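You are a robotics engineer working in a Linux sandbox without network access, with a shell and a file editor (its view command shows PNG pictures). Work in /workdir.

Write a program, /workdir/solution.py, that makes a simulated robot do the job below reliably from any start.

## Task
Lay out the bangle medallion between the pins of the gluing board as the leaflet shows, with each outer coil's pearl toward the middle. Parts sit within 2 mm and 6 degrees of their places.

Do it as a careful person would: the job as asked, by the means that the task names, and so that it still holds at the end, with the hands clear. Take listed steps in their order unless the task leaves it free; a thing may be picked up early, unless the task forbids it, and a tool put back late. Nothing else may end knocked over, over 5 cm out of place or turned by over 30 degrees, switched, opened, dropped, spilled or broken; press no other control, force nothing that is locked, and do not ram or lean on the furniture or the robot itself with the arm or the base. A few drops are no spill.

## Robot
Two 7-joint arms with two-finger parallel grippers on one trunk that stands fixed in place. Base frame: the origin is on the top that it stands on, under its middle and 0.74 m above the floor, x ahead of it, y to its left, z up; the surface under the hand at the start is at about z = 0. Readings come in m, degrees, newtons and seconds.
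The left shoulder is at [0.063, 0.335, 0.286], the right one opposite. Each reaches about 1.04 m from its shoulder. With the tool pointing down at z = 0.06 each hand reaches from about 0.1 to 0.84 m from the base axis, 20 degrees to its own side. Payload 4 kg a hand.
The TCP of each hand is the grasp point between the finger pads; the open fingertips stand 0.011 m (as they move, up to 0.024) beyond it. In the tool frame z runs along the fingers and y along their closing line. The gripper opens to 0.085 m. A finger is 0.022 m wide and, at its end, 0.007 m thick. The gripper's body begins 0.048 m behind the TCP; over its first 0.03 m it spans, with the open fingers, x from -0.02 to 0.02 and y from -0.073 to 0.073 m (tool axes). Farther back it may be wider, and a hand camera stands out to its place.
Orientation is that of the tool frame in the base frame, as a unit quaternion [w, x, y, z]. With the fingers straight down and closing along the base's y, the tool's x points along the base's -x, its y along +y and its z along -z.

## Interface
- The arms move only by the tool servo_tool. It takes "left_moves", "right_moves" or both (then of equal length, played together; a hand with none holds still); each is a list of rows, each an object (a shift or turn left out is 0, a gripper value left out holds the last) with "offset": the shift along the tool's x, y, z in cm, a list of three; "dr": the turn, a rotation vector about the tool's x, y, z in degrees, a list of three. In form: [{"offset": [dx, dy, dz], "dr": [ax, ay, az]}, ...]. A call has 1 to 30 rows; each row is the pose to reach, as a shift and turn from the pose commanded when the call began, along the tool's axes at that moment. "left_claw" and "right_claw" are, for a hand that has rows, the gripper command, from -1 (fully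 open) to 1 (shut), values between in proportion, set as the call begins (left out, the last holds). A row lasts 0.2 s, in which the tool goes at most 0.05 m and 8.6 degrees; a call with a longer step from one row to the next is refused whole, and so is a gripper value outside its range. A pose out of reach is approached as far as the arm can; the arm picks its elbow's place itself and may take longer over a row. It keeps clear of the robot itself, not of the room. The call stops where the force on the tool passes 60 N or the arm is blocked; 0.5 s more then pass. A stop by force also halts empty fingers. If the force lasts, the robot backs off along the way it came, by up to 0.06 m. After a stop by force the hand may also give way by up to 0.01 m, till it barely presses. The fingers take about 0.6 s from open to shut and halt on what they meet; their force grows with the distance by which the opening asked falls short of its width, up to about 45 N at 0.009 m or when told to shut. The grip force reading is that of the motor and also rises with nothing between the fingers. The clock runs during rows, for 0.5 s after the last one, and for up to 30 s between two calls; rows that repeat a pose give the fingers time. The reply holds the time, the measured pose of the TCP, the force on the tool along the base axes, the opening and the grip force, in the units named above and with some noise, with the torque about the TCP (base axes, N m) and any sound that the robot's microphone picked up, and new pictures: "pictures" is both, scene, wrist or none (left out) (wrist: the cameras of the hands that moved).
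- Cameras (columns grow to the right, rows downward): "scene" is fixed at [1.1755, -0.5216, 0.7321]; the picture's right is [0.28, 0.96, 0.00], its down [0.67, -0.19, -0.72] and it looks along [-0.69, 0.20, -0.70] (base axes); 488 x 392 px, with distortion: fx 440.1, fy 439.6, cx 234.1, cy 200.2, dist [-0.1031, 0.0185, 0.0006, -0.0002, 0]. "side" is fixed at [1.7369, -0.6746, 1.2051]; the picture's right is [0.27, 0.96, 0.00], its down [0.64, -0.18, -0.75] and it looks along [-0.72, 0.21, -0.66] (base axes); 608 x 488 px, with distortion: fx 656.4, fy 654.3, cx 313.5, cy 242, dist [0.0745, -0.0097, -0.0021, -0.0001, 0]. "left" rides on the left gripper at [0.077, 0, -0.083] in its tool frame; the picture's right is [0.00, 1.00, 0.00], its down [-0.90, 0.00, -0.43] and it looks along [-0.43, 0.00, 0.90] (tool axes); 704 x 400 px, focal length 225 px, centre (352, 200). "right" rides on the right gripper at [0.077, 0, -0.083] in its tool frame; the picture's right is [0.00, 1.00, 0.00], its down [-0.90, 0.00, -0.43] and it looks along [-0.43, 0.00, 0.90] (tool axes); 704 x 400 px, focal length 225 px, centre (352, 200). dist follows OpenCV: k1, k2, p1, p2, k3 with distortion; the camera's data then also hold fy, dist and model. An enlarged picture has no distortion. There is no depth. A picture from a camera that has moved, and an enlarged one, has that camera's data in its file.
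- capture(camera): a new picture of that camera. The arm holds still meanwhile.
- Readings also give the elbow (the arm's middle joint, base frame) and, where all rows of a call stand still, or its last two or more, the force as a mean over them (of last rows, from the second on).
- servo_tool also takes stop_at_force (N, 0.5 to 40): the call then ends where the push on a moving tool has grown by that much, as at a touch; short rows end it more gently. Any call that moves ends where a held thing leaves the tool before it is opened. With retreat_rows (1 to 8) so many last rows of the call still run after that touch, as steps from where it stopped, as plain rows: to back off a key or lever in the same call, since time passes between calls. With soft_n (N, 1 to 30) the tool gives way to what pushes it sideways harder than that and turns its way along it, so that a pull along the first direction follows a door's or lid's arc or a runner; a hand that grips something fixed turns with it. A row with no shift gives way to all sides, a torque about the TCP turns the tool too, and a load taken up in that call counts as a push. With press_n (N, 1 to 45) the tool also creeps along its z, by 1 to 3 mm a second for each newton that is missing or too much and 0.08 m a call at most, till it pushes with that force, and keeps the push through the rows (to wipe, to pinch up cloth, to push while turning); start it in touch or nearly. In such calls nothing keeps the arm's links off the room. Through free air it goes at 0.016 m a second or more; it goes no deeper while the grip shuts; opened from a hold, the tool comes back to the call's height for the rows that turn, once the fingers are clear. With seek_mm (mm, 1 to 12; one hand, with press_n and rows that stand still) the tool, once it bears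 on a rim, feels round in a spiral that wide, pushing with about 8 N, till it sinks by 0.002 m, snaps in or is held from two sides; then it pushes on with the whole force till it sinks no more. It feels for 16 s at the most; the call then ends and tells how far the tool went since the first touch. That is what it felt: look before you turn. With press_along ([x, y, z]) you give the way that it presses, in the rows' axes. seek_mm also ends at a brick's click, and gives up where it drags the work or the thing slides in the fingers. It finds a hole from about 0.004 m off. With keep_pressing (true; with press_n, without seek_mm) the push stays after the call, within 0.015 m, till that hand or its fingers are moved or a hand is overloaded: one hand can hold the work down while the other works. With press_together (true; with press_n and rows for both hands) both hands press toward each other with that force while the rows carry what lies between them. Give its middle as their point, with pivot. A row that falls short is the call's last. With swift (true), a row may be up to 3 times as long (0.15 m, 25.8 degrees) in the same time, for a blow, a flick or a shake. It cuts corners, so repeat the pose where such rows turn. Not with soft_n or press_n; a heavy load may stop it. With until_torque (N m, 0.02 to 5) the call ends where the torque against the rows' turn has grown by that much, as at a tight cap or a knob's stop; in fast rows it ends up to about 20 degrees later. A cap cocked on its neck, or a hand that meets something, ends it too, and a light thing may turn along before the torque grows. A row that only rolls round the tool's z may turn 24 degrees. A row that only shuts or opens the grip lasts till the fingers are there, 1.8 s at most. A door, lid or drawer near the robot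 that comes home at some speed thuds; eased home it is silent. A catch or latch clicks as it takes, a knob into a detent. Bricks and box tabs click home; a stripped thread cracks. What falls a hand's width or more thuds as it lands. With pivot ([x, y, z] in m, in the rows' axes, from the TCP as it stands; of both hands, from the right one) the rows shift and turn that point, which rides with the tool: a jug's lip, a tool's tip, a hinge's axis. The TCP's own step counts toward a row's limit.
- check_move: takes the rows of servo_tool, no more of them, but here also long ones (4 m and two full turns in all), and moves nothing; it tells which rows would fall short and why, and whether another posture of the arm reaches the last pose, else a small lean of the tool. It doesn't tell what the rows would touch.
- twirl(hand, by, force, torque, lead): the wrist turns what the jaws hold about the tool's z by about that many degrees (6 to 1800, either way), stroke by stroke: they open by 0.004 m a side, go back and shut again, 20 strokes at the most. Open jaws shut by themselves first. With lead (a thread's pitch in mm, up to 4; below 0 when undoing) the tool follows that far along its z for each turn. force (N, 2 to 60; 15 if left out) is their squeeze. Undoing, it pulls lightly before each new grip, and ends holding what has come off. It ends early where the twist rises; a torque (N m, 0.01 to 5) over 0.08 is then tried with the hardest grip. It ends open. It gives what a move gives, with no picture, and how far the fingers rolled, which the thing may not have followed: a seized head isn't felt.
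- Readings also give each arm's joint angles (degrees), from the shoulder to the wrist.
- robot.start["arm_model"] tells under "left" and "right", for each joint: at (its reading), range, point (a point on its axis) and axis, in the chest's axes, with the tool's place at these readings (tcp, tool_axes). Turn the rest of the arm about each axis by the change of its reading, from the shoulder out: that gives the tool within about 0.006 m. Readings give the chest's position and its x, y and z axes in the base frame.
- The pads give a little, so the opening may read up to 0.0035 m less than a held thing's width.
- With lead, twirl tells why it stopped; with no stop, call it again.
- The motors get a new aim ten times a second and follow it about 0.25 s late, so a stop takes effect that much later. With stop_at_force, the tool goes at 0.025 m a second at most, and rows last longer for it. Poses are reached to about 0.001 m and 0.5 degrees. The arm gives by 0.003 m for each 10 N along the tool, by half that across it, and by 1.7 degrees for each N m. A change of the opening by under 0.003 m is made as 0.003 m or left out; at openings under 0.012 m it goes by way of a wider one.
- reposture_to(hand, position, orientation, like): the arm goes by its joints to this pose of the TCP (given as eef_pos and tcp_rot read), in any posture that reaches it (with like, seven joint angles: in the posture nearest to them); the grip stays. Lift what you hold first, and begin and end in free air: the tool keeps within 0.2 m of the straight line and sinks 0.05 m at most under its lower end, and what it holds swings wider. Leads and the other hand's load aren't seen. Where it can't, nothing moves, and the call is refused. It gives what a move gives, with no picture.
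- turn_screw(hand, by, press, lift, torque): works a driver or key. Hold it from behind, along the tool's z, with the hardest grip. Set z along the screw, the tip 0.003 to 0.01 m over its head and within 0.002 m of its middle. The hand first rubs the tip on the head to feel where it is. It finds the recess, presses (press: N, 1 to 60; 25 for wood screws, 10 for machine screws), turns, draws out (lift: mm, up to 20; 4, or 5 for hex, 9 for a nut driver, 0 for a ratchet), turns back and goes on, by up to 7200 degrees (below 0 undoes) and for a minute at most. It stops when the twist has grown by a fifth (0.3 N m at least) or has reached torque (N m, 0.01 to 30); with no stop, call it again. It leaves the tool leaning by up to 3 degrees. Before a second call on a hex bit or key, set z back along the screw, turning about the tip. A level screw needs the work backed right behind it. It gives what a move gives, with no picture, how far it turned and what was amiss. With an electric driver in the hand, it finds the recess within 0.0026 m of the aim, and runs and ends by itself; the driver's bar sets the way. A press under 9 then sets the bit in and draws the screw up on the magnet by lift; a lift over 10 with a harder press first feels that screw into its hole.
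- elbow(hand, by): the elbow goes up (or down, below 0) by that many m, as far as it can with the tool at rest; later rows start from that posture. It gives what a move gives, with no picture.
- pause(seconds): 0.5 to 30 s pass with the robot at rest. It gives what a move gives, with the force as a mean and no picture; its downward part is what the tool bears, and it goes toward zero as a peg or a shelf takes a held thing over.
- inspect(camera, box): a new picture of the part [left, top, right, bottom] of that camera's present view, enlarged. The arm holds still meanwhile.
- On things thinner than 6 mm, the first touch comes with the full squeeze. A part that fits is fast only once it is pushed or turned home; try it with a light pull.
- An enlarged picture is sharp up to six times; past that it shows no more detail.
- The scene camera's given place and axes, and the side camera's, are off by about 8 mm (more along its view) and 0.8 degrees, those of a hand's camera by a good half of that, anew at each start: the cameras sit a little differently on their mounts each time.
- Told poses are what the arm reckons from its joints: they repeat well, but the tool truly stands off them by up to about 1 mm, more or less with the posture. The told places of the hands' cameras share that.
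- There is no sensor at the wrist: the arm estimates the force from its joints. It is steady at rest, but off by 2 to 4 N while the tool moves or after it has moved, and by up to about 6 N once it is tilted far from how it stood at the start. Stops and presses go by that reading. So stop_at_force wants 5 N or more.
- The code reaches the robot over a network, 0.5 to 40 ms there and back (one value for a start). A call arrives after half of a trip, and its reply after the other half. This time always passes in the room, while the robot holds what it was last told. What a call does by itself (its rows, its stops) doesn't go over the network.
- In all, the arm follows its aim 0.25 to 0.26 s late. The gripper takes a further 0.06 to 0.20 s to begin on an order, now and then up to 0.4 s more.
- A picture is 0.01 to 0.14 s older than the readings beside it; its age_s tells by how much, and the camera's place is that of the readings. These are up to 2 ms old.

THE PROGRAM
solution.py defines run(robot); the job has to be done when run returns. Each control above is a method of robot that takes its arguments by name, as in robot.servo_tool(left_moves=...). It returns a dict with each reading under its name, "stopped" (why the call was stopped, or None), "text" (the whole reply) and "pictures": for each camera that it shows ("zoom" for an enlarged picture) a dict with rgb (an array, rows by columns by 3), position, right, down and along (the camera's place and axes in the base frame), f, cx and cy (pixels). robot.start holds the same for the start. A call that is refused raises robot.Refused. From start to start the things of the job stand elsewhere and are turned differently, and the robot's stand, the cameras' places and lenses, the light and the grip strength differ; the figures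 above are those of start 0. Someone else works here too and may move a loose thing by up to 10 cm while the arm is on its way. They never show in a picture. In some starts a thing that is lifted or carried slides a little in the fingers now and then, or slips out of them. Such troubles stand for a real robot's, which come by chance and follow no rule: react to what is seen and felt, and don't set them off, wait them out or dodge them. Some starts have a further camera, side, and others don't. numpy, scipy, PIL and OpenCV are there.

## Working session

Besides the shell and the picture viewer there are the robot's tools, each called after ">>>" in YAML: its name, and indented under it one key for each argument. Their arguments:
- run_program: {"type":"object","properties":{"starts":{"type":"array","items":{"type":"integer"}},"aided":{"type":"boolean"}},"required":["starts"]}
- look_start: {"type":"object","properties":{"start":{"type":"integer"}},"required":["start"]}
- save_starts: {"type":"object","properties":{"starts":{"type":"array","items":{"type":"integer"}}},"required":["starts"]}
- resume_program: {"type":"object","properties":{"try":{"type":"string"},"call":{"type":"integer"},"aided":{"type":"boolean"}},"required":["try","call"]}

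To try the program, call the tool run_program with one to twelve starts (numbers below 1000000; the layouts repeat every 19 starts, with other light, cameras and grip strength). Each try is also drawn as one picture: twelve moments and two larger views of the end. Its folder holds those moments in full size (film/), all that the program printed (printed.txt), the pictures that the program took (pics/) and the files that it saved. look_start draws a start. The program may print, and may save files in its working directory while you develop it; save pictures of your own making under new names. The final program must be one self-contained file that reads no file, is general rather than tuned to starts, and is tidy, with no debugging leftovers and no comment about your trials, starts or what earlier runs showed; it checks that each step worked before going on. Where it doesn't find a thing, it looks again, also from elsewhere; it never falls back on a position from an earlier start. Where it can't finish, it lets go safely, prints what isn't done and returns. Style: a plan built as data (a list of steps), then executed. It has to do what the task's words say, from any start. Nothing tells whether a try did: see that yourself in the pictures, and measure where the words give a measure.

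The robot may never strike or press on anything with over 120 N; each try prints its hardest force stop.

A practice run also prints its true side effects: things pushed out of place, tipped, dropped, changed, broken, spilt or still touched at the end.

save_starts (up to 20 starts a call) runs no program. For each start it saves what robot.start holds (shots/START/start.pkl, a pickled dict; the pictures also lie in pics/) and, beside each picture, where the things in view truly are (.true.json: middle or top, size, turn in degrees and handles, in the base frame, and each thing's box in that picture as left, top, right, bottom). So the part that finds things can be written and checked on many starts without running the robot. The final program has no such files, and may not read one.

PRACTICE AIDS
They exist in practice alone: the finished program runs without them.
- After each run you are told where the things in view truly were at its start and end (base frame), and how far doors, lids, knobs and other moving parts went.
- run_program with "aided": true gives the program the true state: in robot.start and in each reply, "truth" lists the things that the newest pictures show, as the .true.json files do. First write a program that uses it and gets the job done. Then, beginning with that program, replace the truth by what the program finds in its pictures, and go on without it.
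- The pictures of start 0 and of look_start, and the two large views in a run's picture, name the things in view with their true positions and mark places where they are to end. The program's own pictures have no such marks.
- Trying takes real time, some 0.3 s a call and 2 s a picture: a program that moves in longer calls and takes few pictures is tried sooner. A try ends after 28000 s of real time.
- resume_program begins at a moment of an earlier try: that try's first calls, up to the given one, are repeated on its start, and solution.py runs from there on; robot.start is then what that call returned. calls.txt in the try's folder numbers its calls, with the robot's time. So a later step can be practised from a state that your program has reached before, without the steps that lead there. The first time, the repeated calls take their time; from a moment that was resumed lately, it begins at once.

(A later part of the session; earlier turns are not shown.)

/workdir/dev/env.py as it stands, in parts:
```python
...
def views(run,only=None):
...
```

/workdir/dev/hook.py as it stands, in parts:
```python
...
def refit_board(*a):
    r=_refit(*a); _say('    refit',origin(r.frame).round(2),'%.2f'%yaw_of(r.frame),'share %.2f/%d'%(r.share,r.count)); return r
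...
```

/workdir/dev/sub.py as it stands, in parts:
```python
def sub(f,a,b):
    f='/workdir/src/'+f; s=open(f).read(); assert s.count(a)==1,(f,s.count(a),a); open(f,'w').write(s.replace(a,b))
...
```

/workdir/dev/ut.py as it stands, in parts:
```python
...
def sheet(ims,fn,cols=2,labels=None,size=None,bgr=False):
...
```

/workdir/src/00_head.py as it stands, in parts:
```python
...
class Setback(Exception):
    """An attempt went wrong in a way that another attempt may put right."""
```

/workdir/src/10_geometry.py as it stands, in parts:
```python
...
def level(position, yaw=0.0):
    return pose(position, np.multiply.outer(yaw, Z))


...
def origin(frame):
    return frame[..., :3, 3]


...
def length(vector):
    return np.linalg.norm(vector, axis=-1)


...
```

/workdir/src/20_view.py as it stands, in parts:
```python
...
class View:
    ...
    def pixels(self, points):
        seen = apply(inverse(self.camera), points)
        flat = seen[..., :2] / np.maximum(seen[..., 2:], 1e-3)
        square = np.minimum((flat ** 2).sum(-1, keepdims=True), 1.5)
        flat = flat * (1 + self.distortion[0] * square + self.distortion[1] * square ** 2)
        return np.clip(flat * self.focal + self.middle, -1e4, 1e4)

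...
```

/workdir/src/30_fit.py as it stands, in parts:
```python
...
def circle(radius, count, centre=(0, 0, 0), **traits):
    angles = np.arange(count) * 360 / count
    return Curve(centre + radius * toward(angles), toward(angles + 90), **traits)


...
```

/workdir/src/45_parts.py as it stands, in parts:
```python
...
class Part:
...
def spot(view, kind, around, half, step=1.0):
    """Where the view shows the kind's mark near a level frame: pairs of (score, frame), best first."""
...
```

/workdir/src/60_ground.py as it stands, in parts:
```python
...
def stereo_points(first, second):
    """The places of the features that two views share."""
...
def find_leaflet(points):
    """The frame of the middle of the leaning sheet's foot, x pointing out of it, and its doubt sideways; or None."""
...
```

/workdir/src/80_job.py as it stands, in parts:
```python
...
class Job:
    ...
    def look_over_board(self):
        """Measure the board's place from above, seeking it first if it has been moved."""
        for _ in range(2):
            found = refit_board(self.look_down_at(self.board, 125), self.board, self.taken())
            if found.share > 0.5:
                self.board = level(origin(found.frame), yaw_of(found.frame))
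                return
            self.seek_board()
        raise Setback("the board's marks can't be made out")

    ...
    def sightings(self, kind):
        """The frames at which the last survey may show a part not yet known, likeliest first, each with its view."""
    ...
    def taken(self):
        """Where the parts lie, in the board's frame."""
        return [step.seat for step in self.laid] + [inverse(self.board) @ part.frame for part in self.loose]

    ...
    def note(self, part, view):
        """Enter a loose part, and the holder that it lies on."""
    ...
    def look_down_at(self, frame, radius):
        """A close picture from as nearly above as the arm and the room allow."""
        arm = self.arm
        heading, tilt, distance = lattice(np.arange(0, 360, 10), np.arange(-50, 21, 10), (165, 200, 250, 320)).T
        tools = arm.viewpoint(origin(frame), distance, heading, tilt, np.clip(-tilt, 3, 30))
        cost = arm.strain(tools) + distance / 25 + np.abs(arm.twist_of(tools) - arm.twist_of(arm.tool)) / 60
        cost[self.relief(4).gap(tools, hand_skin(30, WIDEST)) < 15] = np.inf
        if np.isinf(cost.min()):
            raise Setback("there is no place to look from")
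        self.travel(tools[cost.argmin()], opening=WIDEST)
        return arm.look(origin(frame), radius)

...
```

```bash
cd /workdir; cat src/45_parts.py src/50_arm.py
```

```text
# ---------------------------------------------------------------- the parts

# A part's frame lies in the middle of its foot; a coil's x points to its pearl.
# The groove between a coil's turns: its radius at every 6 degrees.
GROOVE = np.array([
    937, 962, 990, 1012, 1019, 1033, 1059, 1078, 1087, 1096, 1105, 1119, 1127, 1130, 1132, 1132, 1141, 1145, 1135,
    1131, 1132, 1131, 1123, 1114, 1107, 1094, 1084, 1075, 1066, 1061, 1054, 1044, 1036, 1037, 1039, 1038, 1040,
    1046, 1060, 1075, 1075, 1068, 1070, 1074, 1080, 1084, 1084, 1080, 1078, 1082, 1092, 1098, 1087, 1084, 1088,
    1103, 1116, 1118, 1126, 1137, 1153, 1181, 1192, 1204, 1219, 1234, 1240, 1246, 1258, 1269, 1287, 1285, 1291,
    1302, 1307, 1308, 1318, 1325, 1324, 1315, 1311, 1312, 1315, 1304, 1294, 1289, 1279, 1273, 1278, 1262, 1255,
    1248, 1250, 1242, 1238, 1240, 1246, 1259, 1260, 1258, 1258, 1263, 1268, 1267, 1261, 1262, 1261, 1263, 1260,
    1257, 1254, 1249, 1256, 1268, 1269, 1271, 1285, 1299, 1317, 1324, 1344, 1368, 1385, 1423]) / 100
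GROOVE_ANGLES = -86.6 + 6.0 * np.arange(len(GROOVE))
GROOVE_HEIGHT = 9.8
GROOVE_POINTS = GROOVE[:, None] * toward(GROOVE_ANGLES) + GROOVE_HEIGHT * Z
# Ways in which a fallen coil may lie on other things.
TUMBLES = np.array([pose(height * Z) for height in (5, 10)] + [
    pose((2 + lean / 4) * Z, lean * toward(float(way))) for lean in (12, 24, 36, 48) for way in range(0, 360, 720 // lean)])
BANGLE_BORE = 30.5
REST_HEIGHT = 16.0
STAND_HEIGHT = 12.0


@dataclass(frozen=True, eq=False)
class Mark:
    """How a part shows from above: a ring whose tone is higher than in the rings beside it."""
    tone: tuple
    ring: tuple
    beside: tuple       # the last of these lies outside the part
    contrast: float
    warm: tuple         # the range of the ring's own colour
    pink: tuple
    height: float


@dataclass(frozen=True, eq=False)
class Kind:
    name: str
    body: tuple         # pairs of radius and height
    levels: tuple       # the heights at which it may lie, likeliest first
    mark: Mark
    curves: list
    width: float        # between the pads
    waist: float        # the height at which the pads take it
    bite: float         # how far inside the pads' edges that point should lie
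    lowest: float       # how low the fingertips may go
    graze: float = 0.0  # how far they may press into what it lies on
    force: float = 12   # the least with which the pads should press
    share: float = 0.3  # of its curves, what has to be seen
    reaches: tuple = (3, 1.5, 0.8, 0.6)
    ball: bool = False

    @property
    def radius(self):
        return self.body[0][0]


@dataclass(eq=False)
class Part:
    kind: Kind
    frame: np.ndarray
    traced: bool = False    # whether its place is known from more than a survey


def tube(radius, height, girth, tone, contrast):
    return [circle(radius, 90, height * Z, tone=tone, contrast=contrast, side=side, swell=side * girth)
            for side in (1, -1)]


def ball(radius, height, tone, contrast):
    return [circle(0, 72, height * Z, tone=tone, contrast=contrast, side=1, swell=radius)]


CENTRE = Kind(
    "centre piece", ((33.5, 1.2), (15, 11)), (0, BOARD_HEIGHT),
    Mark(PINK, (19, 31), ((0, 13), (36, 42)), 0.3, (0, 0.5), (0.55, 1.2), 1),
    [circle(33.15, 120, 0.6 * Z, tone=PINK, contrast=0.2, side=1, swell=0.4)],
    width=29.5, waist=8, bite=4.5, lowest=2.5)
COIL = Kind(
    "coil", ((15, 10),), (0, BOARD_HEIGHT),
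    Mark(BROWN, (9, 14), ((19, 25),), 0.2, (0.4, 1.1), (-0.5, -0.1), 7),
    [Curve(GROOVE_POINTS, unit(np.gradient(GROOVE_POINTS, axis=0)))],
    width=29.5, waist=9, bite=4, lowest=1, share=0.72, reaches=(0.8, 0.6, 0.5))
BANGLE = Kind(
    "bangle", ((33.5, 3),), (REST_HEIGHT, 0, BOARD_HEIGHT + 10),
    Mark(GREEN, (30.5, 33.5), ((26, 29), (35, 38)), 0.1, (-1.5, 0.4), (-4, -0.15), 1.5),
    tube(31.95, 1.5, 1.25, GREEN, 0.25),
    width=66.8, waist=1.5, bite=3.3, lowest=-4, graze=2.3, share=0.45, reaches=(3, 1.6, 1.2))
PEARL = Kind(
    "pearl", ((4.5, 9),), (STAND_HEIGHT, 0, BOARD_HEIGHT),
    Mark(BRIGHT, (0, 3), ((5.5, 8.5),), 0.1, (0, 0.5), (-0.25, 0.15), 4.5),
    ball(4.45, 4.5, None, 0.15),
    width=8.8, waist=4.5, bite=1.8, lowest=2.5, share=0.45, reaches=(2, 1, 0.6), ball=True)
RING = Kind(
    "hanging ring", ((24, 7),), (0, BOARD_HEIGHT),
    Mark(WARM, (17.5, 23.5), ((10, 15), (26, 31)), 0.3, (1, 2.5), (-0.9, 0.3), 3.5),
    tube(20.5, 3.5, 3.5, WARM, 0.2),
    width=48, waist=3.5, bite=2.5, lowest=0.8)
POMPOM = Kind(
    "pompom", ((22, 40),), (0, BOARD_HEIGHT),
    Mark(RED, (0, 19), ((27, 35),), 0.8, (1, 3), (1, 3), 17),
    ball(21.5, 15.5, RED, 0.3),
    width=38, waist=17, bite=8, lowest=5, force=5, reaches=(6, 5, 5), ball=True)


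def spot(view, kind, around, half, step=1.0):
    """Where the view shows the kind's mark near a level frame: pairs of (score, frame), best first."""
    mark = kind.mark
    chart = Chart(view, raised(around, mark.height), half, step)
    tone = chart.tone(mark.tone)
    score = chart.band(tone, *mark.ring) - np.max([chart.band(tone, *ring) for ring in mark.beside], 0)
    colours, whole = chart.band(chart.logs, *mark.ring), chart.band(chart.seen, *mark.ring)
    spokes = toward(np.arange(48) * 7.5)[:, :2] / step
    found = []
    for cell in chart.peaks(score, 12, mark.contrast):
        warm, pink = colours[tuple(cell)] @ WARM, colours[tuple(cell)] @ PINK
        if whole[tuple(cell)] > 0.8 and mark.warm[0] < warm < mark.warm[1] and mark.pink[0] < pink < mark.pink[1]:
            ring, outside = (chart.read(tone, cell + np.multiply.outer(np.linspace(*radii, 5), spokes)).mean(0)
                             for radii in (mark.ring, mark.beside[-1]))
            weakest = (ring - outside).reshape(8, -1).mean(1).min()
            found.append(((score[tuple(cell)] + 2 * weakest) / 3, raised(chart.frame_at(cell), -mark.height)))
    return sorted(found, key=lambda pair: -pair[0])


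def align_groove(view, guess, doubt):
    """The coil's pose near the guess at which its groove lies on the darkest lines."""
    chart = Chart(view, guess @ pose(GROOVE_HEIGHT * Z), 15 + doubt, 0.25)
    bright = chart.tone(BRIGHT)
    lines = np.clip(cv2.GaussianBlur(bright, (0, 0), 3) - cv2.GaussianBlur(bright, (0, 0), 0.7), -0.2, 0.2)
    reach, best = int(15 / chart.step), (-np.inf, guess)
    for yaw in range(0, 360, 8):
        pattern = np.zeros((2 * reach + 1,) * 2, np.float32)
        pattern[tuple(np.rint(apply(about(Z, yaw), GROOVE_POINTS)[:, :2] / chart.step).astype(int).T + reach)] = 1
        _, score, _, (column, row) = cv2.minMaxLoc(cv2.matchTemplate(lines, pattern, cv2.TM_CCORR))
        if score > best[0]:
            best = (score, chart.frame_at((row + reach, column + reach), yaw) @ pose(-GROOVE_HEIGHT * Z))
    return best[1]


def groove_turn(view, frame):
    """How far a coil is turned from the frame, told by the ends and the bends of its groove."""
    def bends(unwound):
        blurs = [ndimage.gaussian_filter(unwound, (1, width), mode=("wrap", "nearest")) for width in (1.5, 6)]
        lines = np.clip(blurs[0] - blurs[1], -0.25, 0.25)
        return np.fft.rfft(lines - ndimage.gaussian_filter1d(lines, 7, axis=0, mode="wrap"), axis=0)

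    radii, angles = np.arange(7, 16, 0.1), np.arange(GROOVE_ANGLES[0] - 3, GROOVE_ANGLES[-1] + 4).astype(int)
    pattern = np.zeros((360, len(radii)))
    np.add.at(pattern, angles % 360, -0.6 * np.exp(-5 * (radii - np.interp(angles, GROOVE_ANGLES, GROOVE)[:, None]) ** 2))
    points = apply(frame, toward(np.arange(360.0))[:, None] * radii[:, None] + GROOVE_HEIGHT * Z)
    seen = np.nan_to_num(view.colours(points) @ BRIGHT)
    return wrapped(np.fft.irfft((bends(seen) * bends(pattern).conj()).sum(1), 1440).argmax() / 4)


def locate(view, kind, guess, doubt=4.0):
    """The part's pose within the doubt of the guess, or None if the view doesn't show it there."""
    def refine(start, lean):
        return fit([view], kind.curves, start, (3, 0.1 if kind.ball else 3, lean, 0.01), kind.reaches)

    if kind is COIL:
        starts = [align_groove(view, guess, doubt)]
    else:
        ticks = np.linspace(-doubt, doubt, 2 * round(doubt / kind.reaches[0] / 1.5) + 1) * (doubt > 0.75 * kind.reaches[0])
        starts = guess @ pose(lattice(ticks, ticks, [0]))
    lean = 0.01 if kind.ball else 8
    found = max((refine(start, lean) for start in starts), key=lambda one: one.count)
    plain = refine(pose(origin(found.frame - guess)) @ guess @ about(Z, yaw_of(inverse(guess) @ found.frame)), 0.01)
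    if plain.count > 0.9 * found.count:
        found, lean = plain, 0.01
    for _ in range(3 if kind is COIL else 0):
        found = refine(found.frame @ about(Z, groove_turn(view, found.frame)), lean)
    middle = origin(found.frame @ pose(kind.waist * Z))
    facing = unit(origin(view.camera) - middle) @ found.frame[:3, 2]
    needed = kind.share * (np.clip(facing / 0.8, 0.8, 1) ** 1.5 if kind is COIL else 1)
    if kind is PEARL and np.median(view.colours(middle + lattice([-2, 0, 2], [-2, 0, 2], [0])[None]) @ RED) > 0.18:
        return None
    return found if found.share > needed and found.count > 15 else None


# ---------------------------------------------------------------- the arm

WIDEST = 85.0
PAD_HALF = 11.0
LENS = np.array([77.0, 0, -83])      # the camera's place in the tool frame
WRIST = np.array([0, 0, -309.5])
WRIST_RANGE = (251.0, 722.0)         # from the shoulder
TWIST_RANGE = (30.0, 322.0)          # heading less the arm's bearing; the last joint's stops lie outside it
PICTURE = np.array([704, 400])
LOOK_HEIGHT = 330.0                  # above all that stands on the table
SQUEEZES = (3.0, 6.5)                # how far the opening asked falls short of a width: at first, and for a weak grip


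def tool_pose(position, heading, tilt=0.0):
    """Fingers down and the camera looking toward the heading; a tilt above 0 swings the fingers that way."""
    return level(position, heading) @ about(Y, 180 - np.asarray(tilt, float))


def heading_of(tool):
    return bearing(tool[..., :2, 1]) - 90


def fingertip(opening):
    """How far the fingertips stand beyond the TCP; they swing on links 57 mm long."""
    return np.sqrt(57.15 ** 2 - (opening / 2 - 5.3) ** 2) - 32.4


class Arm:
    def __init__(self, robot, side):
        self.robot, self.side, self.reply = robot, side, robot.start
        shoulder = np.array(robot.start["arm_model"][side]["point"][1])
        self.shoulder = 1000 * (shoulder + robot.start["chest position"])
        self.mount, self.cast = np.eye(4), 0.0
        self.aim = self.tool    # the commanded pose, drawn a little toward the measured one after each move
        self.trail = []         # the last poses that the tool has passed
        self.home = None        # the reply at an easy posture high over the board
        self.squeeze = SQUEEZES[0]

    def reading(self, name):
        return np.array(self.reply[f"{self.side}_{name}"], float)

    @property
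    def tool(self):
        turn = Rotation.from_quat(np.roll(self.reading("tcp_rot"), -1)).as_rotvec(degrees=True)
        return pose(1000 * self.reading("eef_pos"), turn)

    @property
    def opening(self):
        return 1000 * float(self.reading("opening"))

    @property
    def holds(self):
        return self.reading("gripper_force") > 2

    def wrist_of(self, tool):
        return origin(tool @ pose(WRIST)) - self.shoulder

    def twist_of(self, tool):
        return (heading_of(tool) - bearing(self.wrist_of(tool))) % 360

    def spans(self, tool):
        wrist = self.wrist_of(tool)
        return (length(wrist) > WRIST_RANGE[0]) & (length(wrist) < WRIST_RANGE[1]) & (length(wrist[..., :2]) > 200)

    def strain(self, tool):
        """How awkward the poses are for the arm; infinite for those out of its reach."""
        twist, stretch = self.twist_of(tool), length(self.wrist_of(tool))
        cost = (((twist - 180) / 110) ** 6 + (lean_of(tool) / 12) ** 2
                + np.maximum(WRIST_RANGE[0] + 37 - stretch, 0) / 6 + np.maximum(stretch - WRIST_RANGE[1] + 30, 0) / 6)
        return np.where(self.spans(tool) & (twist > TWIST_RANGE[0]) & (twist < TWIST_RANGE[1]), cost, np.inf)

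    def path(self, start, goal, pace):
        """Poses in a line from start to goal, turning the way round that the last joint allows."""
        swing = self.twist_of(goal) - self.twist_of(start) + wrapped(
            bearing(self.wrist_of(goal)) - bearing(self.wrist_of(start)))
        leans = [inverse(level(origin(end), heading_of(end))) @ end for end in (start, goal)]
        shift, bend = origin(goal - start), turn_of(inverse(leans[0]) @ leans[1])
        count = int(max(length(shift) / pace, (abs(swing) + length(bend)) / 8)) + 1
        share = np.arange(1, count + 1) / count
        return (level(origin(start) + np.outer(share, shift), heading_of(start) + share * swing)
                @ leans[0] @ pose(turn=np.outer(share, bend)))

    def rows(self, poses):
        steps = inverse(self.aim) @ poses
        return {f"{self.side}_moves": [{"offset": (offset / 10).tolist(), "dr": turn.tolist()}
                                       for offset, turn in zip(origin(steps), turn_of(steps))]}

    def follow(self, poses, opening=None, **options):
        """Run through the poses; False if something stopped the arm."""
        if opening is not None:
            options[f"{self.side}_claw"] = float(np.clip(1 - 2 * opening / WIDEST, -1, 1))
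        for part in np.array_split(poses, len(poses) // 24 + 1):
            self.reply = self.robot.servo_tool(**self.rows(part), **options)
            passed = part[:length(origin(part - self.tool)).argmin() + 1]
            self.trail = [*self.trail, *passed][-5:]
            error = inverse(part[-1]) @ self.tool
            if self.reply["stopped"] or length(origin(error)) > 6:
                self.aim = self.tool
                return False
            self.aim = part[-1] @ pose(0.35 * origin(error), 0.35 * turn_of(error))
        return True

    def move(self, goal, pace=40.0, **options):
        if not self.follow(self.path(self.aim, goal, pace), **options):
            raise Setback(f"the arm stopped short ({self.reply['stopped'] or 'out of reach'})")

    def lift(self, height):
        if origin(self.tool)[2] < height - 2:
            self.move(raised(self.tool, height - origin(self.tool)[2]), pace=15)

    def park(self):
        self.lift(LOOK_HEIGHT)
        out = (origin(self.tool) - self.shoulder) * [1, 1, 0]
        self.move(pose(290 * unit(out) - out) @ self.tool)

    def straighten(self):
        """If the wrist has bent over to its other side, where it can't turn as planned, go up and back to home."""
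        if self.reading("joint angles")[5] > 0:
            return
        for _ in range(10):
            if origin(self.tool)[2] < LOOK_HEIGHT - 20:
                self.follow(self.path(self.aim, raised(self.aim, LOOK_HEIGHT - origin(self.aim)[2]), 15))
        self.lift(LOOK_HEIGHT - 20)
        position, orientation, like = (self.home[f"{self.side}_{name}"] for name in ("eef_pos", "tcp_rot", "joint angles"))
        self.reply = self.robot.reposture_to(hand=self.side, position=position, orientation=orientation, like=like)
        self.aim = self.tool

    def lower(self, goal):
        """Go gently to a pose below; False if the hand met something on the way."""
        if origin(self.tool - goal)[2] > 20:
            self.move(raised(goal, 16), pace=15)
        if self.follow(self.path(self.aim, goal, 4), stop_at_force=7):
            self.settle(goal)
        return length(origin(self.tool - goal)) < 2

    def settle(self, goal):
        """Work off the small error that a move leaves, as long as nothing pushes back; whether the tool is near."""
        for _ in range(6):
            error = origin(self.tool - goal)
            if (length(error[:2]) < 0.45 and abs(error[2]) < 0.7) or length(self.reading("wrist_force")) > 7:
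                break
            self.move(goal)
        return apart(self.tool, goal) < 0.8

    def set_opening(self, opening):
        self.follow(np.array([self.aim] * 4), opening)

    def grasp(self, width, force):
        """Shut the fingers on a thing of that width, and further if they press with less than that force."""
        self.set_opening(width - self.squeeze)
        if self.reading("gripper_force") < force:
            self.set_opening(width - SQUEEZES[1])
            if self.holds:
                self.squeeze = SQUEEZES[1]

    def look(self, centre=None, radius=0.0):
        """A picture, enlarged to show a ball about the centre if one is given. Its place is reckoned from the tool's."""
        lens = self.tool @ pose(LENS)
        if centre is None:
            picture = self.robot.capture(camera=self.side)["pictures"][self.side]
        else:
            seen = origin(inverse(lens @ about(Y, -25.5) @ about(Z, 90) @ self.mount) @ pose(centre))
            scale = 224.6 / max(seen[2], 20)
            half = PICTURE / 2 / np.clip(PICTURE[1] / 2 / (scale * radius), 1, 6)
            middle = np.clip(PICTURE / 2 + scale * seen[:2], half, PICTURE - half)
            box = [int(round(edge)) for edge in (*(middle - half), *(middle + half))]
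            picture = self.robot.inspect(camera=self.side, box=box)["pictures"]["zoom"]
        return View({**picture, "position": origin(lens) / 1000}, self.mount, self.cast)

    def viewpoint(self, target, distance, heading, tilt=0.0, ahead=0.0):
        """The tool pose whose camera has the target at that distance, that many degrees ahead of the fingers' way."""
        sight = origin(about(Y, -np.asarray(ahead, float)) @ pose(np.multiply.outer(distance, Z)))
        return tool_pose(target, heading, tilt) @ pose(-LENS - sight)
```

```bash
cd /workdir; cat src/60_ground.py src/70_plan.py; cat dev/hook.py dev/build.sh dev/env.py dev/sub.py dev/tr.sh dev/show.py; ls runs dev
```

```text
# ---------------------------------------------------------------- obstacles

LEAFLET_SIZE = (193.0, 420.0, 265.0)    # depth, width and height as it stands
LEAFLET_PRINT = 400.0                   # the width of what is printed on it
LEAFLET_SLOPE = np.tan(np.radians(60))
WORK_HALF = 450.0                       # parts are sought this far from the board


class Relief:
    """A height map of what stands about a centre, each thing widened by a margin."""
    HALF = 650

    def __init__(self, centre, margin):
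        self.corner, self.margin = np.asarray(centre)[:2] - self.HALF, margin
        self.heights = np.zeros((2 * self.HALF, 2 * self.HALF), np.float32)

    def add(self, frame, reach, height):
        """Raise the map to height(x, y), a function of the frame's coordinates, within reach of its origin."""
        middle = origin(frame)[:2] - self.corner
        low, high = (np.clip(middle + sign * (reach + self.margin + 2), 0, 2 * self.HALF).astype(int) for sign in (-1, 1))
        local = apply(inverse(level(origin(frame), yaw_of(frame))),
                      lattice(np.arange(low[0], high[0]), np.arange(low[1], high[1]), [0]) + [*self.corner, 0])
        window = self.heights[low[0]:high[0], low[1]:high[1]]
        np.maximum(window, height(local[:, 0], local[:, 1]).reshape(window.shape), out=window)

    def add_post(self, frame, radius, height):
        self.add(frame, radius, lambda x, y: (np.hypot(x, y) < radius + self.margin) * (origin(frame)[2] + height))

    def add_block(self, frame, half, height):
        self.add(frame, np.hypot(*half), lambda x, y: (origin(frame)[2] + height) * (
            (np.abs(x) < half[0] + self.margin) & (np.abs(y) < half[1] + self.margin)))

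    def add_leaflet(self, front, doubt):
        depth, width, height = LEAFLET_SIZE
        ahead, reach = 2 + 5 * self.margin, width / 2 + (3 + doubt / 2) * self.margin
        self.add(front, np.hypot(depth + ahead, reach), lambda x, y: np.clip(
            (ahead - x) * LEAFLET_SLOPE, 0, height + ahead) * ((x > -depth - ahead) & (np.abs(y) < reach)))

    def gap(self, frames, points):
        """For each frame, the least height of its points over the map."""
        placed = apply(frames, points)
        cells = np.clip(np.rint(placed[..., :2] - self.corner).astype(int), 0, 2 * self.HALF - 1)
        return (placed[..., 2] - self.heights[cells[..., 0], cells[..., 1]]).min(-1)


def box_skin(spacing, *spans):
    points = lattice(*(np.linspace(low, high, int((high - low) / spacing) + 2) for low, high in spans))
    return points[((points == points.min(0)) | (points == points.max(0))).any(1)]


HAND_BODY = np.vstack([
    box_skin(22, (30, 100), (-20, 20), (-118, -77)), box_skin(22, (30, 78), (-50, 50), (-165, -130)),
    box_skin(22, (-60, -30), (-25, 25), (-130, -80)),
    *(45 * toward(np.arange(0, 360, 30.0)) + depth * Z for depth in range(-340, -70, 22))])


def hand_skin(closed, opened):
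    """Points on the hand, in the tool frame, that cover its fingers from one opening to the other."""
    tip, pad = fingertip(closed), (-PAD_HALF, PAD_HALF)
    finger = np.vstack([box_skin(3, pad, (closed / 2, opened / 2 + 7), (tip - 7, tip)),
                        box_skin(5, pad, (closed / 2, opened / 2 + 7), (-20, tip - 10)),
                        box_skin(4, (-8, 8), (opened / 2 + 10, opened / 2 + 13.5), (-20, tip - 7)),
                        box_skin(14, (-14, 14), (closed / 2, opened / 2 + 24), (-40, -20)),
                        box_skin(20, (-20, 20), (closed / 2, opened / 2 + 33), (-60, -40)),
                        box_skin(20, (-20, 20), (0, min(opened / 2 + 43, 73)), (-100, -60))])
    return np.vstack([finger, finger * [1, -1, 1], HAND_BODY])


def stereo_points(first, second):
    """The places of the features that two views share."""
    finder = cv2.SIFT_create(contrastThreshold=0.02)
    features = [finder.detectAndCompute(cv2.cvtColor(view.rgb, cv2.COLOR_RGB2GRAY), None) for view in (first, second)]
    if min(len(keys) for keys, _ in features) < 2:
        return np.zeros((0, 3))
    pairs = np.array([(*features[0][0][best.queryIdx].pt, *features[1][0][best.trainIdx].pt)
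                      for best, other in cv2.BFMatcher().knnMatch(features[0][1], features[1][1], 2)
                      if best.distance < 0.8 * other.distance]).reshape(-1, 4)
    rays, other_rays, base = first.rays(pairs[:, :2]), second.rays(pairs[:, 2:]), origin(second.camera - first.camera)
    normals = np.cross(rays, other_rays)
    ranges = (np.cross(base, other_rays) * normals).sum(1) / (length(normals) ** 2 + 1e-12)
    agree = np.abs((unit(np.cross(base, rays)) * other_rays).sum(1)) < 0.005
    return (origin(first.camera) + ranges[:, None] * rays)[agree & (ranges > 100) & (ranges < 800)]


def find_leaflet(points):
    """The frame of the middle of the leaning sheet's foot, x pointing out of it, and its doubt sideways; or None."""
    points = points[(points[:, 2] > 25) & (points[:, 2] < LEAFLET_SIZE[2])]
    if len(points) < 25:
        return None
    yaws = np.arange(0, 360, 0.5)
    fronts = toward(yaws) @ points.T + points[:, 2] / LEAFLET_SLOPE
    support = np.array([(np.abs(row - row[:, None]) < 5).sum(1) for row in fronts])
    best, example = np.unravel_index(support.argmax(), support.shape)
    on_sheet = np.abs(fronts[best] - fronts[best, example]) < 7
    along = points[on_sheet] @ toward(yaws[best] + 90)
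    along = along[np.abs(along - np.median(along)) < 0.75 * LEAFLET_SIZE[1]]
    if len(along) < 25:
        return None
    middle = [np.median(fronts[best, on_sheet]), (along.max() + along.min()) / 2, 0]
    return about(Z, yaws[best]) @ pose(middle), max(LEAFLET_PRINT - np.ptp(along), 0) / 2


def find_rest(view, bangle):
    """The frame of the dark bar under a bangle, x along it; None if it lies on none."""
    frames = lattice(np.arange(-90, 90, 2), np.arange(-20, 21, 2))
    frames = level([*origin(bangle)[:2], 0], frames[:, 0]) @ pose(np.outer(frames[:, 1], Y))
    left, bar, right = (
        np.nan_to_num(view.colours(apply(frames, lattice(np.arange(-39, 40, 6), across, [7]))) @ BRIGHT,
                      nan=5).mean(1) for across in ((27, 30, 36), (-23, -20, 0, 20, 23), (-27, -30, -36)))
    contrast = (left + right) / 2 - bar - np.abs(left - right) / 4
    return frames[contrast.argmax()] if contrast.max() > 0.35 else None


# ---------------------------------------------------------------- the plan

@dataclass(frozen=True, eq=False)
class Step:
    name: str
    kind: Kind
    seat: np.ndarray    # in the board's frame
    play: float = 1.3       # how far off the seat it may be left
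    keyed: bool = False     # whether its turn matters
    covered: bool = False   # whether later parts hide it


DISC = CENTRE.body[0][1]
BANGLE_ROOM = 0.4       # the coils go this far outward, so that the bangles pass them freely
PLAN = [
    Step("centre piece", CENTRE, pose(), covered=True),
    *(Step(f"coil {n + 1}", COIL, level(SLOTS[n], SLOT_ANGLES[n] + 180) @ pose(-BANGLE_ROOM * X), 1.0, keyed=True)
      for n in range(8)),
    *(Step(f"bangle {n + 1}", BANGLE, pose((DISC + 3 * n) * Z), covered=n < 2) for n in range(3)),
    Step("pearl", PEARL, pose(DISC * Z)),
    Step("hanging ring", RING, pose(POST)),
    Step("pompom", POMPOM, pose(NEST)),
]
TOLERANCE = (1.8, 5.0)   # what is still taken as right once the work is done
ATTEMPTS = 10
CARRY_HEIGHT = 48.0     # of the fingertips or of the foot of what they hold
APPROACHES = ((13.0, 0), (5.0, 10))    # the opening beyond the part's width as the fingers come, and its cost
RELEASE_ROOM = 4.0      # the same as they go
LONGEST_DROP = 20.0
MARGINS = (0.6, 2.0, 5.0)   # the room about the fingers: needed, good and ample




# ---- development hooks (not part of the final program)
import pickle as _pickle, time as _time, sys as _sys, traceback as _tb
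_LOG=[]; _TXT=[]; _J=[None]; _STEP=['']; _TRUTH=[None]; _QUIET=[0]; _SETTLE=[]
_NAMES={'centre piece':'pink centre piece','coil':'pearl coil','bangle':'thin bangle','pearl':'loose pearl','hanging ring':'hanging ring','pompom':'tight pompom'}
class _Proxy:
    def __init__(s,r): s._r=r; s.n=0
    def __getattr__(s,k):
        f=getattr(s._r,k)
        if k in ('servo_tool','inspect','capture'):
            def g(**kw):
                s.n+=1; r=f(**kw)
                if k!='servo_tool': _TRUTH[0]=r.get('truth')
                return r
            return g
        return f
def _say(*a): _TXT.append(' '.join(str(x) for x in a))
def _six(T): return np.r_[origin(T),turn_of(T)].round(2)
def _hd(a,T): return 'p%s h%.0f tw%.0f lean%.0f wr%.0f'%(origin(T).round(1),wrapped(heading_of(T)),a.twist_of(T),lean_of(T),length(a.wrist_of(T)))
def _things():
    t=_TRUTH[0]
    return (t.get('things',[]) if isinstance(t,dict) else t) or []
def _vs(kind,fr):
    c=[t for t in _things() if t['name']==_NAMES[kind.name] or (kind is PEARL and 'pearl' in t['name'] and 'coil' not in t['name'] and 'stand' not in t['name'])]
    if not c: return ''
    t=min(c,key=lambda t:length(1000*np.array(t['centre'])-origin(fr)))
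    return 'TRUTH d%s z%.0f'%((origin(fr)[:2]-1000*np.array(t['centre'][:2])).round(1),origin(fr)[2]-1000*t['foot_top_z'][0])+(' dyaw %.1f'%wrapped(yaw_of(fr)-180-t['yaw']) if kind is COIL else '')+(' tilt %s'%t['tilt'] if t['tilt'] else '')
_look=Arm.look
def _logged(self,centre=None,radius=0.0):
    v=_look(self,centre,radius); f=_sys._getframe(1); j=_J[0]
    if f.f_code.co_name=='behold': f=f.f_back
    v.index=len(_LOG)
    _LOG.append(dict(tag=f.f_code.co_name,step=_STEP[0],told=v.told,focal=v.focal,middle=v.middle,mount=v.mount,cast=self.cast,png=cv2.imencode('.jpg',v.rgb,[1,90])[1],tool=self.tool,opening=self.opening,centre=centre,side=self.side,time=self.reply['time'],q=self.reading('joint angles'),board=j and j.board,fits=[],held=j and j.held and j.held.frame,truth=_things()))
    _say('  view',v.index,f.f_code.co_name,'c%d t%.0f'%(self.robot.n,self.reply['time']),_hd(self,self.tool),'q',self.reading('joint angles').round().astype(int),'F',self.reading('wrist_force'),'op %.1f/%.0f'%(self.opening,self.reading('gripper_force')))
    return v
Arm.look=_logged
_locate=locate
def locate(view,kind,guess,*a,**k):
    r=_locate(view,kind,guess,*a,**k)
    _LOG[view.index]['fits'].append(dict(kind=kind.name,guess=guess,frame=r and r.frame,share=r and r.share))
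    if r or not _QUIET[0]: _say('    locate',kind.name,*(('at',origin(r.frame).round(1),'yaw %.1f lean %.1f'%(yaw_of(r.frame),lean_of(r.frame)),'moved',origin(r.frame-guess).round(1),'%.1f'%wrapped(yaw_of(r.frame)-yaw_of(guess)),'share %.2f/%d'%(r.share,r.count),_vs(kind,r.frame)) if r else ('NONE',)))
    return r
_fit=fit
def fit(*a):
    r=_fit(*a)
    if _sys._getframe(1).f_code.co_name=='check_board': _say('    board',origin(r.frame).round(2),'%.2f'%yaw_of(r.frame),'share %.2f/%d'%(r.share,r.count))
    return r
_refit=refit_board
def refit_board(*a):
    r=_refit(*a); _say('    refit',origin(r.frame).round(2),'%.2f'%yaw_of(r.frame),'share %.2f/%d'%(r.share,r.count)); return r
def _wrap(cls,name,after,quiet=0):
    f=getattr(cls,name)
    def g(self,*a,**k):
        t=_time.process_time(); _QUIET[0]+=quiet
        try: r=f(self,*a,**k)
        except Setback as e: _say('!!',name,e); raise
        finally: _QUIET[0]-=quiet
        after(self,r,a,_time.process_time()-t); return r
    g.__name__=name; setattr(cls,name,g)
_wrap(Job,'choose_grip',lambda j,r,a,t:_say('  grip',_hd(j.arm,r[0]),'op',r[1],'held',origin(inverse(r[0])@a[1].frame).round(1),'cpu %.1f'%t))
_wrap(Job,'make_out',lambda j,r,a,t:_say('    made out',r and _six(r.frame),'cpu %.1f'%t),1)
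_wrap(Job,'check_hold',lambda j,r,a,t:_say('    held',origin(j.held.frame).round(1)))
_wrap(Job,'calibrate',lambda j,r,a,t:_say('mount',_six(j.arm.mount),'board',origin(j.board).round(2),'%.2f'%yaw_of(j.board),'cast',j.arm.cast))
_wrap(Job,'survey',lambda j,r,a,t:_say('survey cpu %.1f'%t,' '.join('%s(%d,%d,%d)'%(p.kind.name[:2],*origin(p.frame).round()) for p in j.loose),'leaflet',j.leaflet and (_six(j.leaflet[0]).round().tolist(),round(j.leaflet[1])),'rests',len(j.rests)))
_wrap(Job,'recover',lambda j,r,a,t:_say('  recovered'))
_wrap(Job,'pick',lambda j,r,a,t:_say('    picked op %.1f/%.0f'%(j.arm.opening,j.arm.reading('gripper_force')),origin(j.held.frame).round(1)))
_wrap(Job,'place',lambda j,r,a,t:None)
_wrap(Job,'find',lambda j,r,a,t:None)
_wrap(Arm,'lower',lambda m,r,a,t:_say('    lower',r,'err',origin(m.tool-a[0]).round(1),'F',m.reading('wrist_force')))
_follow=Arm.follow
def _fl(self,poses,opening=None,**o):
    before=self.tool; r=_follow(self,poses,opening,**o)
    _SETTLE.append((before,poses[-1],self.tool,len(poses),_sys._getframe(2).f_code.co_name,self.reading('joint angles')))
    if not r: _say('    STOPPED',self.reply['stopped'],_hd(self,self.tool),'goal',_hd(self,poses[-1]),'q',self.reading('joint angles').round(),'F',self.reading('wrist_force'))
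    return r
Arm.follow=_fl
_seated=seated
def seated(step,board,frame,*al):
    r=_seated(step,board,frame,*al); m=inverse(board@step.seat)@frame; _say('  seated',step.name,r,origin(m).round(1),'lean %.1f'%lean_of(m),'yaw %.1f'%yaw_of(m) if step.keyed else ''); return r
_work=Job.work
def _l(self,step,strict):
    _STEP[0]=step.name; _say('==',step.name); return _work(self,step,strict)
Job.work=_l
_review=Job.review
def _r(self):
    _STEP[0]='review'; _say('== review'); return _review(self)
Job.review=_r
_init=Job.__init__
def _i(self,*a): _J[0]=self; _init(self,*a)
Job.__init__=_i
_run=run
def run(robot):
    np.set_printoptions(precision=2,suppress=True,linewidth=250)
    t=_time.time(); del _LOG[:],_TXT[:],_SETTLE[:]
    try: _run(_Proxy(robot))
    except Exception: _say(_tb.format_exc()); print(_tb.format_exc()[-600:])
    finally:
        _pickle.dump(_LOG,open('views.pkl','wb')); _pickle.dump(_SETTLE,open('moves.pkl','wb')); open('trace.txt','w').write('\n'.join(_TXT)+'\n'); print('real %.0f s, %d pictures'%(_time.time()-t,len(_LOG)))
#!/bin/bash
# build.sh final | dev [extra.py]
cd /workdir
if [ "$1" = final ]; then cat src/*.py > solution.py; else cat src/*.py $2 dev/hook.py > solution.py; fi
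python -m py_compile solution.py && wc -l solution.py
import sys,time,pickle,json,glob
for _f in sorted(glob.glob('/workdir/src/*.py')): exec(compile(open(_f).read(),_f,'exec'))
from ut import load,sheet
np.set_printoptions(precision=2,suppress=True,linewidth=170)
def six(T): return np.r_[origin(T),turn_of(T)]
def overlay(view,curves,frame,col=(0,255,255),im=None):
    im=view.rgb.copy() if im is None else im
    for c in curves:
        P=apply(frame,c.points); P=P+c.swell*unit(np.cross(c.tangents@frame[:3,:3].T,origin(view.camera)-P))
        for u in view.pixels(P): cv2.circle(im,tuple(int(x) for x in np.rint(u*8)),8,col,-1,cv2.LINE_AA,3)
    return im
def views(run,only=None):
    d='/workdir/runs/'+run
    out=[]
    fs=sorted((f for f in glob.glob(d+'/pics/*.png') if not f.split('/')[-1].startswith('000')),key=lambda f:int(f.split('/')[-1].split('_')[0]))
    E=pickle.load(open(d+'/views.pkl','rb'))
    if len(fs)!=len(E): print('pics',len(fs),'views',len(E))
    for n,e in enumerate(E):
        if only and not only(n,e): out.append(None); continue
        t=e['told']; v=View(dict(rgb=cv2.imread(fs[n])[...,::-1] if len(fs)==len(E) else cv2.imdecode(e['png'],1),position=origin(t)/1000,right=t[:3,0],down=t[:3,1],along=t[:3,2],f=e['focal'][0],cx=e['middle'][0],cy=e['middle'][1]),e['mount'],e['cast'])
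        v.e=e; v.tag=e['tag']; out.append(v)
    return out
def truth(s):
    T={}
    for f in sorted(glob.glob(f'/workdir/shots/{s%19}/pics/*.true.json')):
        for t in json.load(open(f))['things']: T[(t['name'],tuple(t['centre']))]=t
    return [(t['name'],1000*np.array(t['centre']),t['yaw']) for t in T.values()]
def sub(f,a,b):
    f='/workdir/src/'+f; s=open(f).read(); assert s.count(a)==1,(f,s.count(a),a); open(f,'w').write(s.replace(a,b))
def cut(f,a,b,new):
    f='/workdir/src/'+f; s=open(f).read(); assert s.count(a)==1,(f,s.count(a),a); i=s.index(a); j=s.index(b,i+1); open(f,'w').write(s[:i]+new+s[j:])
#!/bin/bash
# tr.sh run: short trace
grep -v -E '^  view .*(survey|calibrate|seek_board|check_board)|refit|recovered|made out|^    held' /workdir/runs/$1/trace.txt | sed -E 's/ q \[[^]]*\]//; s/ +/ /g; s/\[ /[/g; s/ \]/]/g; s/locate [a-z ]* at/ L/; s/share //; s/TRUTH/T/; s/\. / /g; s/\.\]/]/g; s/look_down_at/down/; s/check_hold/hold/; s/ wr[0-9]+//' | cut -c1-${W:-170}
from env import *
V=views(sys.argv[1],lambda n,e:n in [int(a.rstrip('o')) for a in sys.argv[2:]]); ims=[];lab=[]
K={k.name:k for k in (CENTRE,COIL,BANGLE,PEARL,RING,POMPOM)}
for a in sys.argv[2:]:
    i=int(a.rstrip('o')); v=V[i]; im=v.rgb
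    if a.endswith('o'):
        fs=[f for f in v.e['fits'] if f['frame'] is not None]
        if fs: f=max(fs,key=lambda f:f['share']); im=overlay(v,K[f['kind']].curves,f['frame'])
        elif v.e['fits']: f=v.e['fits'][0]; im=overlay(v,K[f['kind']].curves,f['guess'],(255,0,0))
        else: im=overlay(v,board_curves(v,v.e['board'],[]),v.e['board'])
    ims.append(im); lab.append(f'{i} {v.tag}')
sheet(ims,'a.png',2,lab)
dev:
a.png
b.png
ba0.pkl
ba0.py
build.sh
coil011.pkl
coilcal.pkl
cp.pkl
env.py
exp1.py
gr.py
hook.py
lay.py
leaflet.png
lib0.py
m1.png
m2.png
pins.py
polar.npy
q.py
rect.py
show.py
sp.py
sp2.py
sub.py
t1.py
t10.py
t11.py
t12.py
t13.py
t14.py
t15.py
t16.py
t17.py
t18.py
t19.py
t2.py
t20.py
t21.py
t22.py
t23.py
t3.py
t30.py
t31.py
t32.py
t33.py
t34.py
t35.py
t36.py
t37.py
t4.py
t40.py
t41.py
t42.py
t43.py
t44.py
t45.py
t46.py
t47.py
t48.py
t5.py
t6.py
t7.py
t8.py
t9.py
tr.sh
ut.py

runs:
002_start0
003_start1
004_start1
005_start1
006_start1
007_start1
008_start1
009_start1
010_start0
010_start10
010_start3
010_start5
010_start6
010_start9
011_start1
012_start1
013_start1
014_start1
014_start5
015_start0
015_start6
015_start8
015_start9
016_start0
016_start10
016_start14
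016_start18
016_start3
016_start9
017_start3
018_start0
018_start10
018_start21
018_start23
018_start26
018_start3
018_start30
018_start31
018_start32
018_start34
018_start35
018_start36
019_start21
```

```bash
cd /workdir/dev; cat > e.py <<'EOF'
from sub import *
sub('80_job.py','''            found = refit_board(self.look_down_at(self.board, 125), self.board, self.taken())
            if found.share > 0.5:''','''            view = self.look_down_at(self.board, 125)
            found = view and refit_board(view, self.board, self.taken())
            if found and found.share > 0.5:''')
sub('80_job.py','''        """A close picture from as nearly above as the arm and the room allow."""''','''        """A close picture from as nearly above as the arm and the room allow; None if they allow none."""''')
sub('80_job.py','''            raise Setback("there is no place to look from")
''','''            return None
''')
EOF
python e.py; cat t42.py; cat t43.py | head -40; cat t45.py | head -40
```

```text
from env import *
ims=[];lab=[]
for r in sorted(x.split('/')[-1] for x in glob.glob('/workdir/runs/01[68]_*')):
    V=views(r,lambda n,e:e['step']=='pearl' and any(f['frame'] is not None for f in e['fits']))
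    out=[]
    for v in V:
        if v is None: continue
        f=max((f for f in v.e['fits'] if f['frame'] is not None),key=lambda f:f['share'])
        c=origin(f['frame'])+4.5*Z
        P=c+lattice(np.arange(-2.5,2.6,.5),np.arange(-2.5,2.6,.5),[0])@v.camera[:3,:3].T
        col=np.nanmedian(v.colours(P[None])[0],0)
        out.append('%s %.2f w%.2f r%.2f'%(v.tag[:7],f['share'],col@WARM,col@RED))
        if v.tag=='look_down_at' and len(out)<=(4 if r=='016_start3' else 1):
            u=v.pixels(c[None])[0].astype(int); im=cv2.copyMakeBorder(v.rgb,120,120,120,120,0)[u[1]:u[1]+240,u[0]:u[0]+240]; ims.append(im); lab.append(r[2:])
    if out: print(r,' | '.join(out[:7]))
sheet(ims,'a.png',6,lab)
from env import *
V=views('016_start3',lambda n,e:e['step']=='pearl' and e['tag']=='survey' and e['centre'] is not None)
V=[v for v in V if v][:4]
ims=[]
for v in V:
    im=v.rgb.copy(); u=v.pixels(np.array([[354,-468,4.5]]))[0].astype(int); cv2.circle(im,tuple(int(x) for x in u),16,(0,255,255),1); ims.append(im)
sheet([ims[0],ims[3]],'a.png',2,['0','3'])
from env import *
V=[v for v in views('018_start3',lambda n,e:e['tag']=='check_hold') if v]
ims=[];lab=[];seen=set()
for v in V:
    f=v.e['fits'][-1]
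    if f['frame'] is None or v.e['step'] in seen: continue
    seen.add(v.e['step'])
    y=origin(inverse(v.e['tool'])@f['frame'])[1]
    if not(v.e['step']=='pearl' or (abs(y)>0.9 and len(ims)<3 and 'coil' in v.e['step'])): continue
    im=v.rgb.copy(); w=v.e['opening']/2
    for s in (-1,1):
      for d in (0,7):
        P=apply(v.e['tool'],[[11,s*(w+d),fingertip(2*w)-k] for k in (0,25)]); u=v.pixels(P).astype(int)
        cv2.line(im,tuple(map(int,u[0])),tuple(map(int,u[1])),(0,255,255),1)
    ims.append(im); lab.append('%s y %.1f'%(v.e['step'],y))
sheet(ims,'a.png',2,lab)
```

```bash
cd /workdir/dev; cat > t50.py <<'EOF'
# offline replay of surveys: ranks of true things among the sightings
from env import *
class FA:
    def __init__(s,side): s.shoulder=np.array([63,335 if side=='left' else -335,286.])
NM={'centre piece':'pink centre piece','coil':'pearl coil','bangle':'thin bangle','pearl':'loose pearl','hanging ring':'hanging ring','pompom':'tight pompom'}
for r in sorted(x.split('/')[-1] for x in glob.glob('/workdir/runs/01[68]_*')):
    V=views(r,lambda n,e:e['tag']=='survey' and n<16)
    V=[v for v in V if v]
    s=int(r.split('start')[1])
    j=Job(None); j.arm=FA(V[0].e['side']); j.board=V[0].e['board']
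    j.views=[v for v in V if v.e['centre'] is not None][:4]
    wide=[v for v in V if v.e['centre'] is None][:4]
    pts=np.vstack([stereo_points(*wide[:2]),stereo_points(*wide[2:])]); mid=origin(j.board)
    j.leaflet=find_leaflet(pts[length(pts[:,:2]-mid[:2])<WORK_HALF+100])
    T=[(t['name'],1000*np.array(t['centre'])) for v in j.views for t in v.e['truth']]
    out=[]
    for kind in dict.fromkeys(st.kind for st in PLAN):
        n=sum(st.kind is kind for st in PLAN); k=0; txt=''
        for fr,view in j.sightings(kind):
            ok=any(nm==NM[kind.name] and length(c[:2]-origin(fr)[:2])<10 for nm,c in T)
            txt+='+' if ok else '-'
            if k<n: j.note(Part(kind,fr),view)
            k+=1
            if k>n+3: break
        out.append(kind.name[:4]+' '+txt)
    print(r,' '.join(out))
EOF
python t50.py
```

```text
016_start0 cent + coil ++++++++---- bang +++ pear +---- hang + pomp +
016_start10 cent + coil ++++++++---- bang +++ pear +---- hang + pomp +
016_start14 cent + coil ++++++++---- bang +++ pear +---- hang + pomp +
016_start18 cent + coil ++++++++---- bang +++ pear +---- hang + pomp +
016_start3 cent + coil ++++++++---- bang +++ pear +---- hang + pomp +
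016_start9 cent + coil ++++++++---- bang +++ pear -+--- hang + pomp +
018_start0 cent + coil ++++++++---- bang +++ pear +---- hang + pomp +
018_start10 cent + coil ++++++++---- bang +++ pear +---- hang + pomp +
018_start21 cent + coil ++++++++---- bang +++ pear +---- hang + pomp +
018_start23 cent + coil ++++++++---- bang +++ pear +---- hang + pomp +
018_start26 cent + coil ++++++++---- bang +++ pear +---- hang + pomp +
018_start3 cent + coil ++++++++---- bang +++ pear +---- hang + pomp +
018_start30 cent + coil ++++++++---- bang +++ pear +---- hang + pomp +
018_start31 cent + coil ++++++++---- bang +++ pear +---- hang + pomp +
018_start32 cent + coil ++++++++---- bang +++ pear +---- hang + pomp +
018_start34 cent + coil ++++++++---- bang +++ pear +---- hang + pomp +
018_start35 cent + coil ++++++++---- bang +++ pear +---- hang + pomp +
018_start36 cent + coil ++++++++---- bang +++ pear -+--- hang + pomp +
```

```bash
cd /workdir/dev; cat > t51.py <<'EOF'
from env import *
class FA:
    def __init__(s,side): s.shoulder=np.array([63,335 if side=='left' else -335,286.])
ims=[];lab=[]
for r in ('016_start9','018_start36','018_start0','018_start35'):
    V=views(r,lambda n,e:e['tag']=='survey' and n<16)
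    V=[v for v in V if v]
    j=Job(None); j.arm=FA(V[0].e['side']); j.board=V[0].e['board']
    j.views=[v for v in V if v.e['centre'] is not None][:4]
    for kind in (CENTRE,COIL,BANGLE):
        for fr,view in islice(j.sightings(kind),sum(st.kind is kind for st in PLAN)): j.note(Part(kind,fr),view)
    finds=[(sc,fr,v) for v in j.views for h in PEARL.levels for sc,fr in spot(v,PEARL,level([*origin(j.board)[:2],h]),WORK_HALF,1.25)]
    for fr,v in islice(j.sightings(PEARL),3):
        sc=[s for s,f,w in finds if w is v and np.allclose(f,fr)][0]
        u=v.pixels(origin(fr)[None]+4.5*Z)[0].astype(int); im=cv2.copyMakeBorder(v.rgb,40,40,40,40,0)[u[1]:u[1]+80,u[0]:u[0]+80]
        ims.append(cv2.resize(im,(240,240),interpolation=cv2.INTER_CUBIC)); lab.append('%s %.2f z%d'%(r[-3:],sc,origin(fr)[2]))
sheet(ims,'a.png',6,lab)
EOF
python t51.py
```

```text
(no output)
```

View /workdir/dev/a.png

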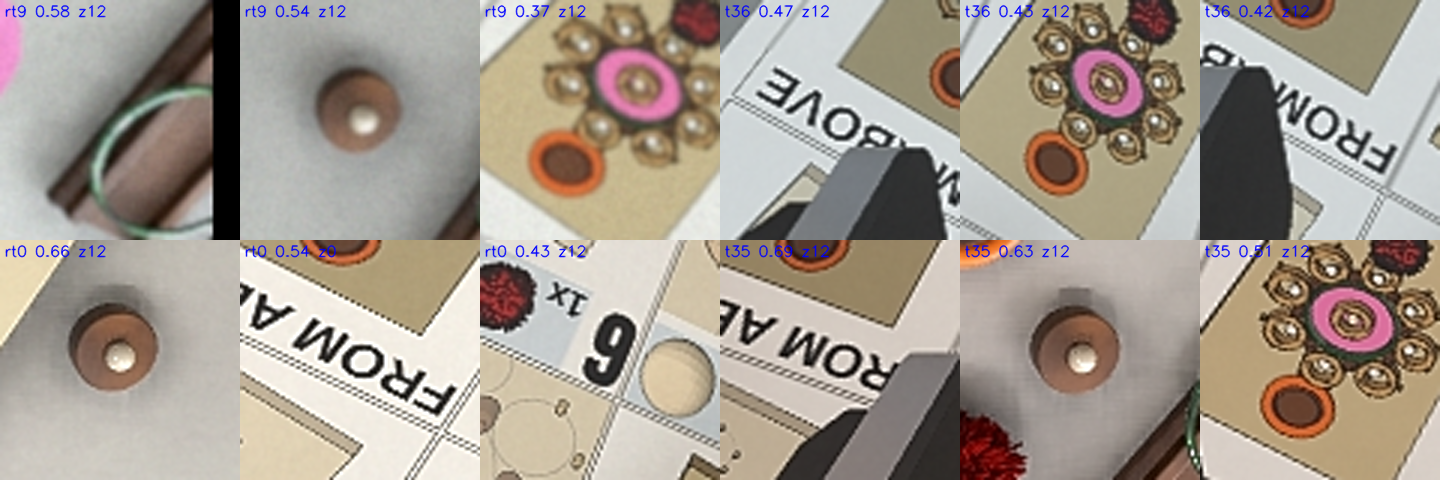

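```bash
cd /workdir/dev; cat > t52.py <<'EOF'
from env import *
ims=[];lab=[]
for r in ('018_start36',):
    V=views(r,lambda n,e:e['tag']=='survey' and n<16 and e['centre'] is not None)
    V=[v for v in V if v]
    P=np.array([445,-253,16.5])
    for v in V:
        u=v.pixels(P[None])[0].astype(int); im=v.rgb.copy(); cv2.circle(im,tuple(int(x) for x in u),25,(0,255,255),1); ims.append(im); lab.append(str([round(s,2) for s,f in spot(v,PEARL,level([445,-253,12]),20,1.25)]))
sheet(ims,'a.png',2,lab)
EOF
python t52.py
```

```text
(no output)
```

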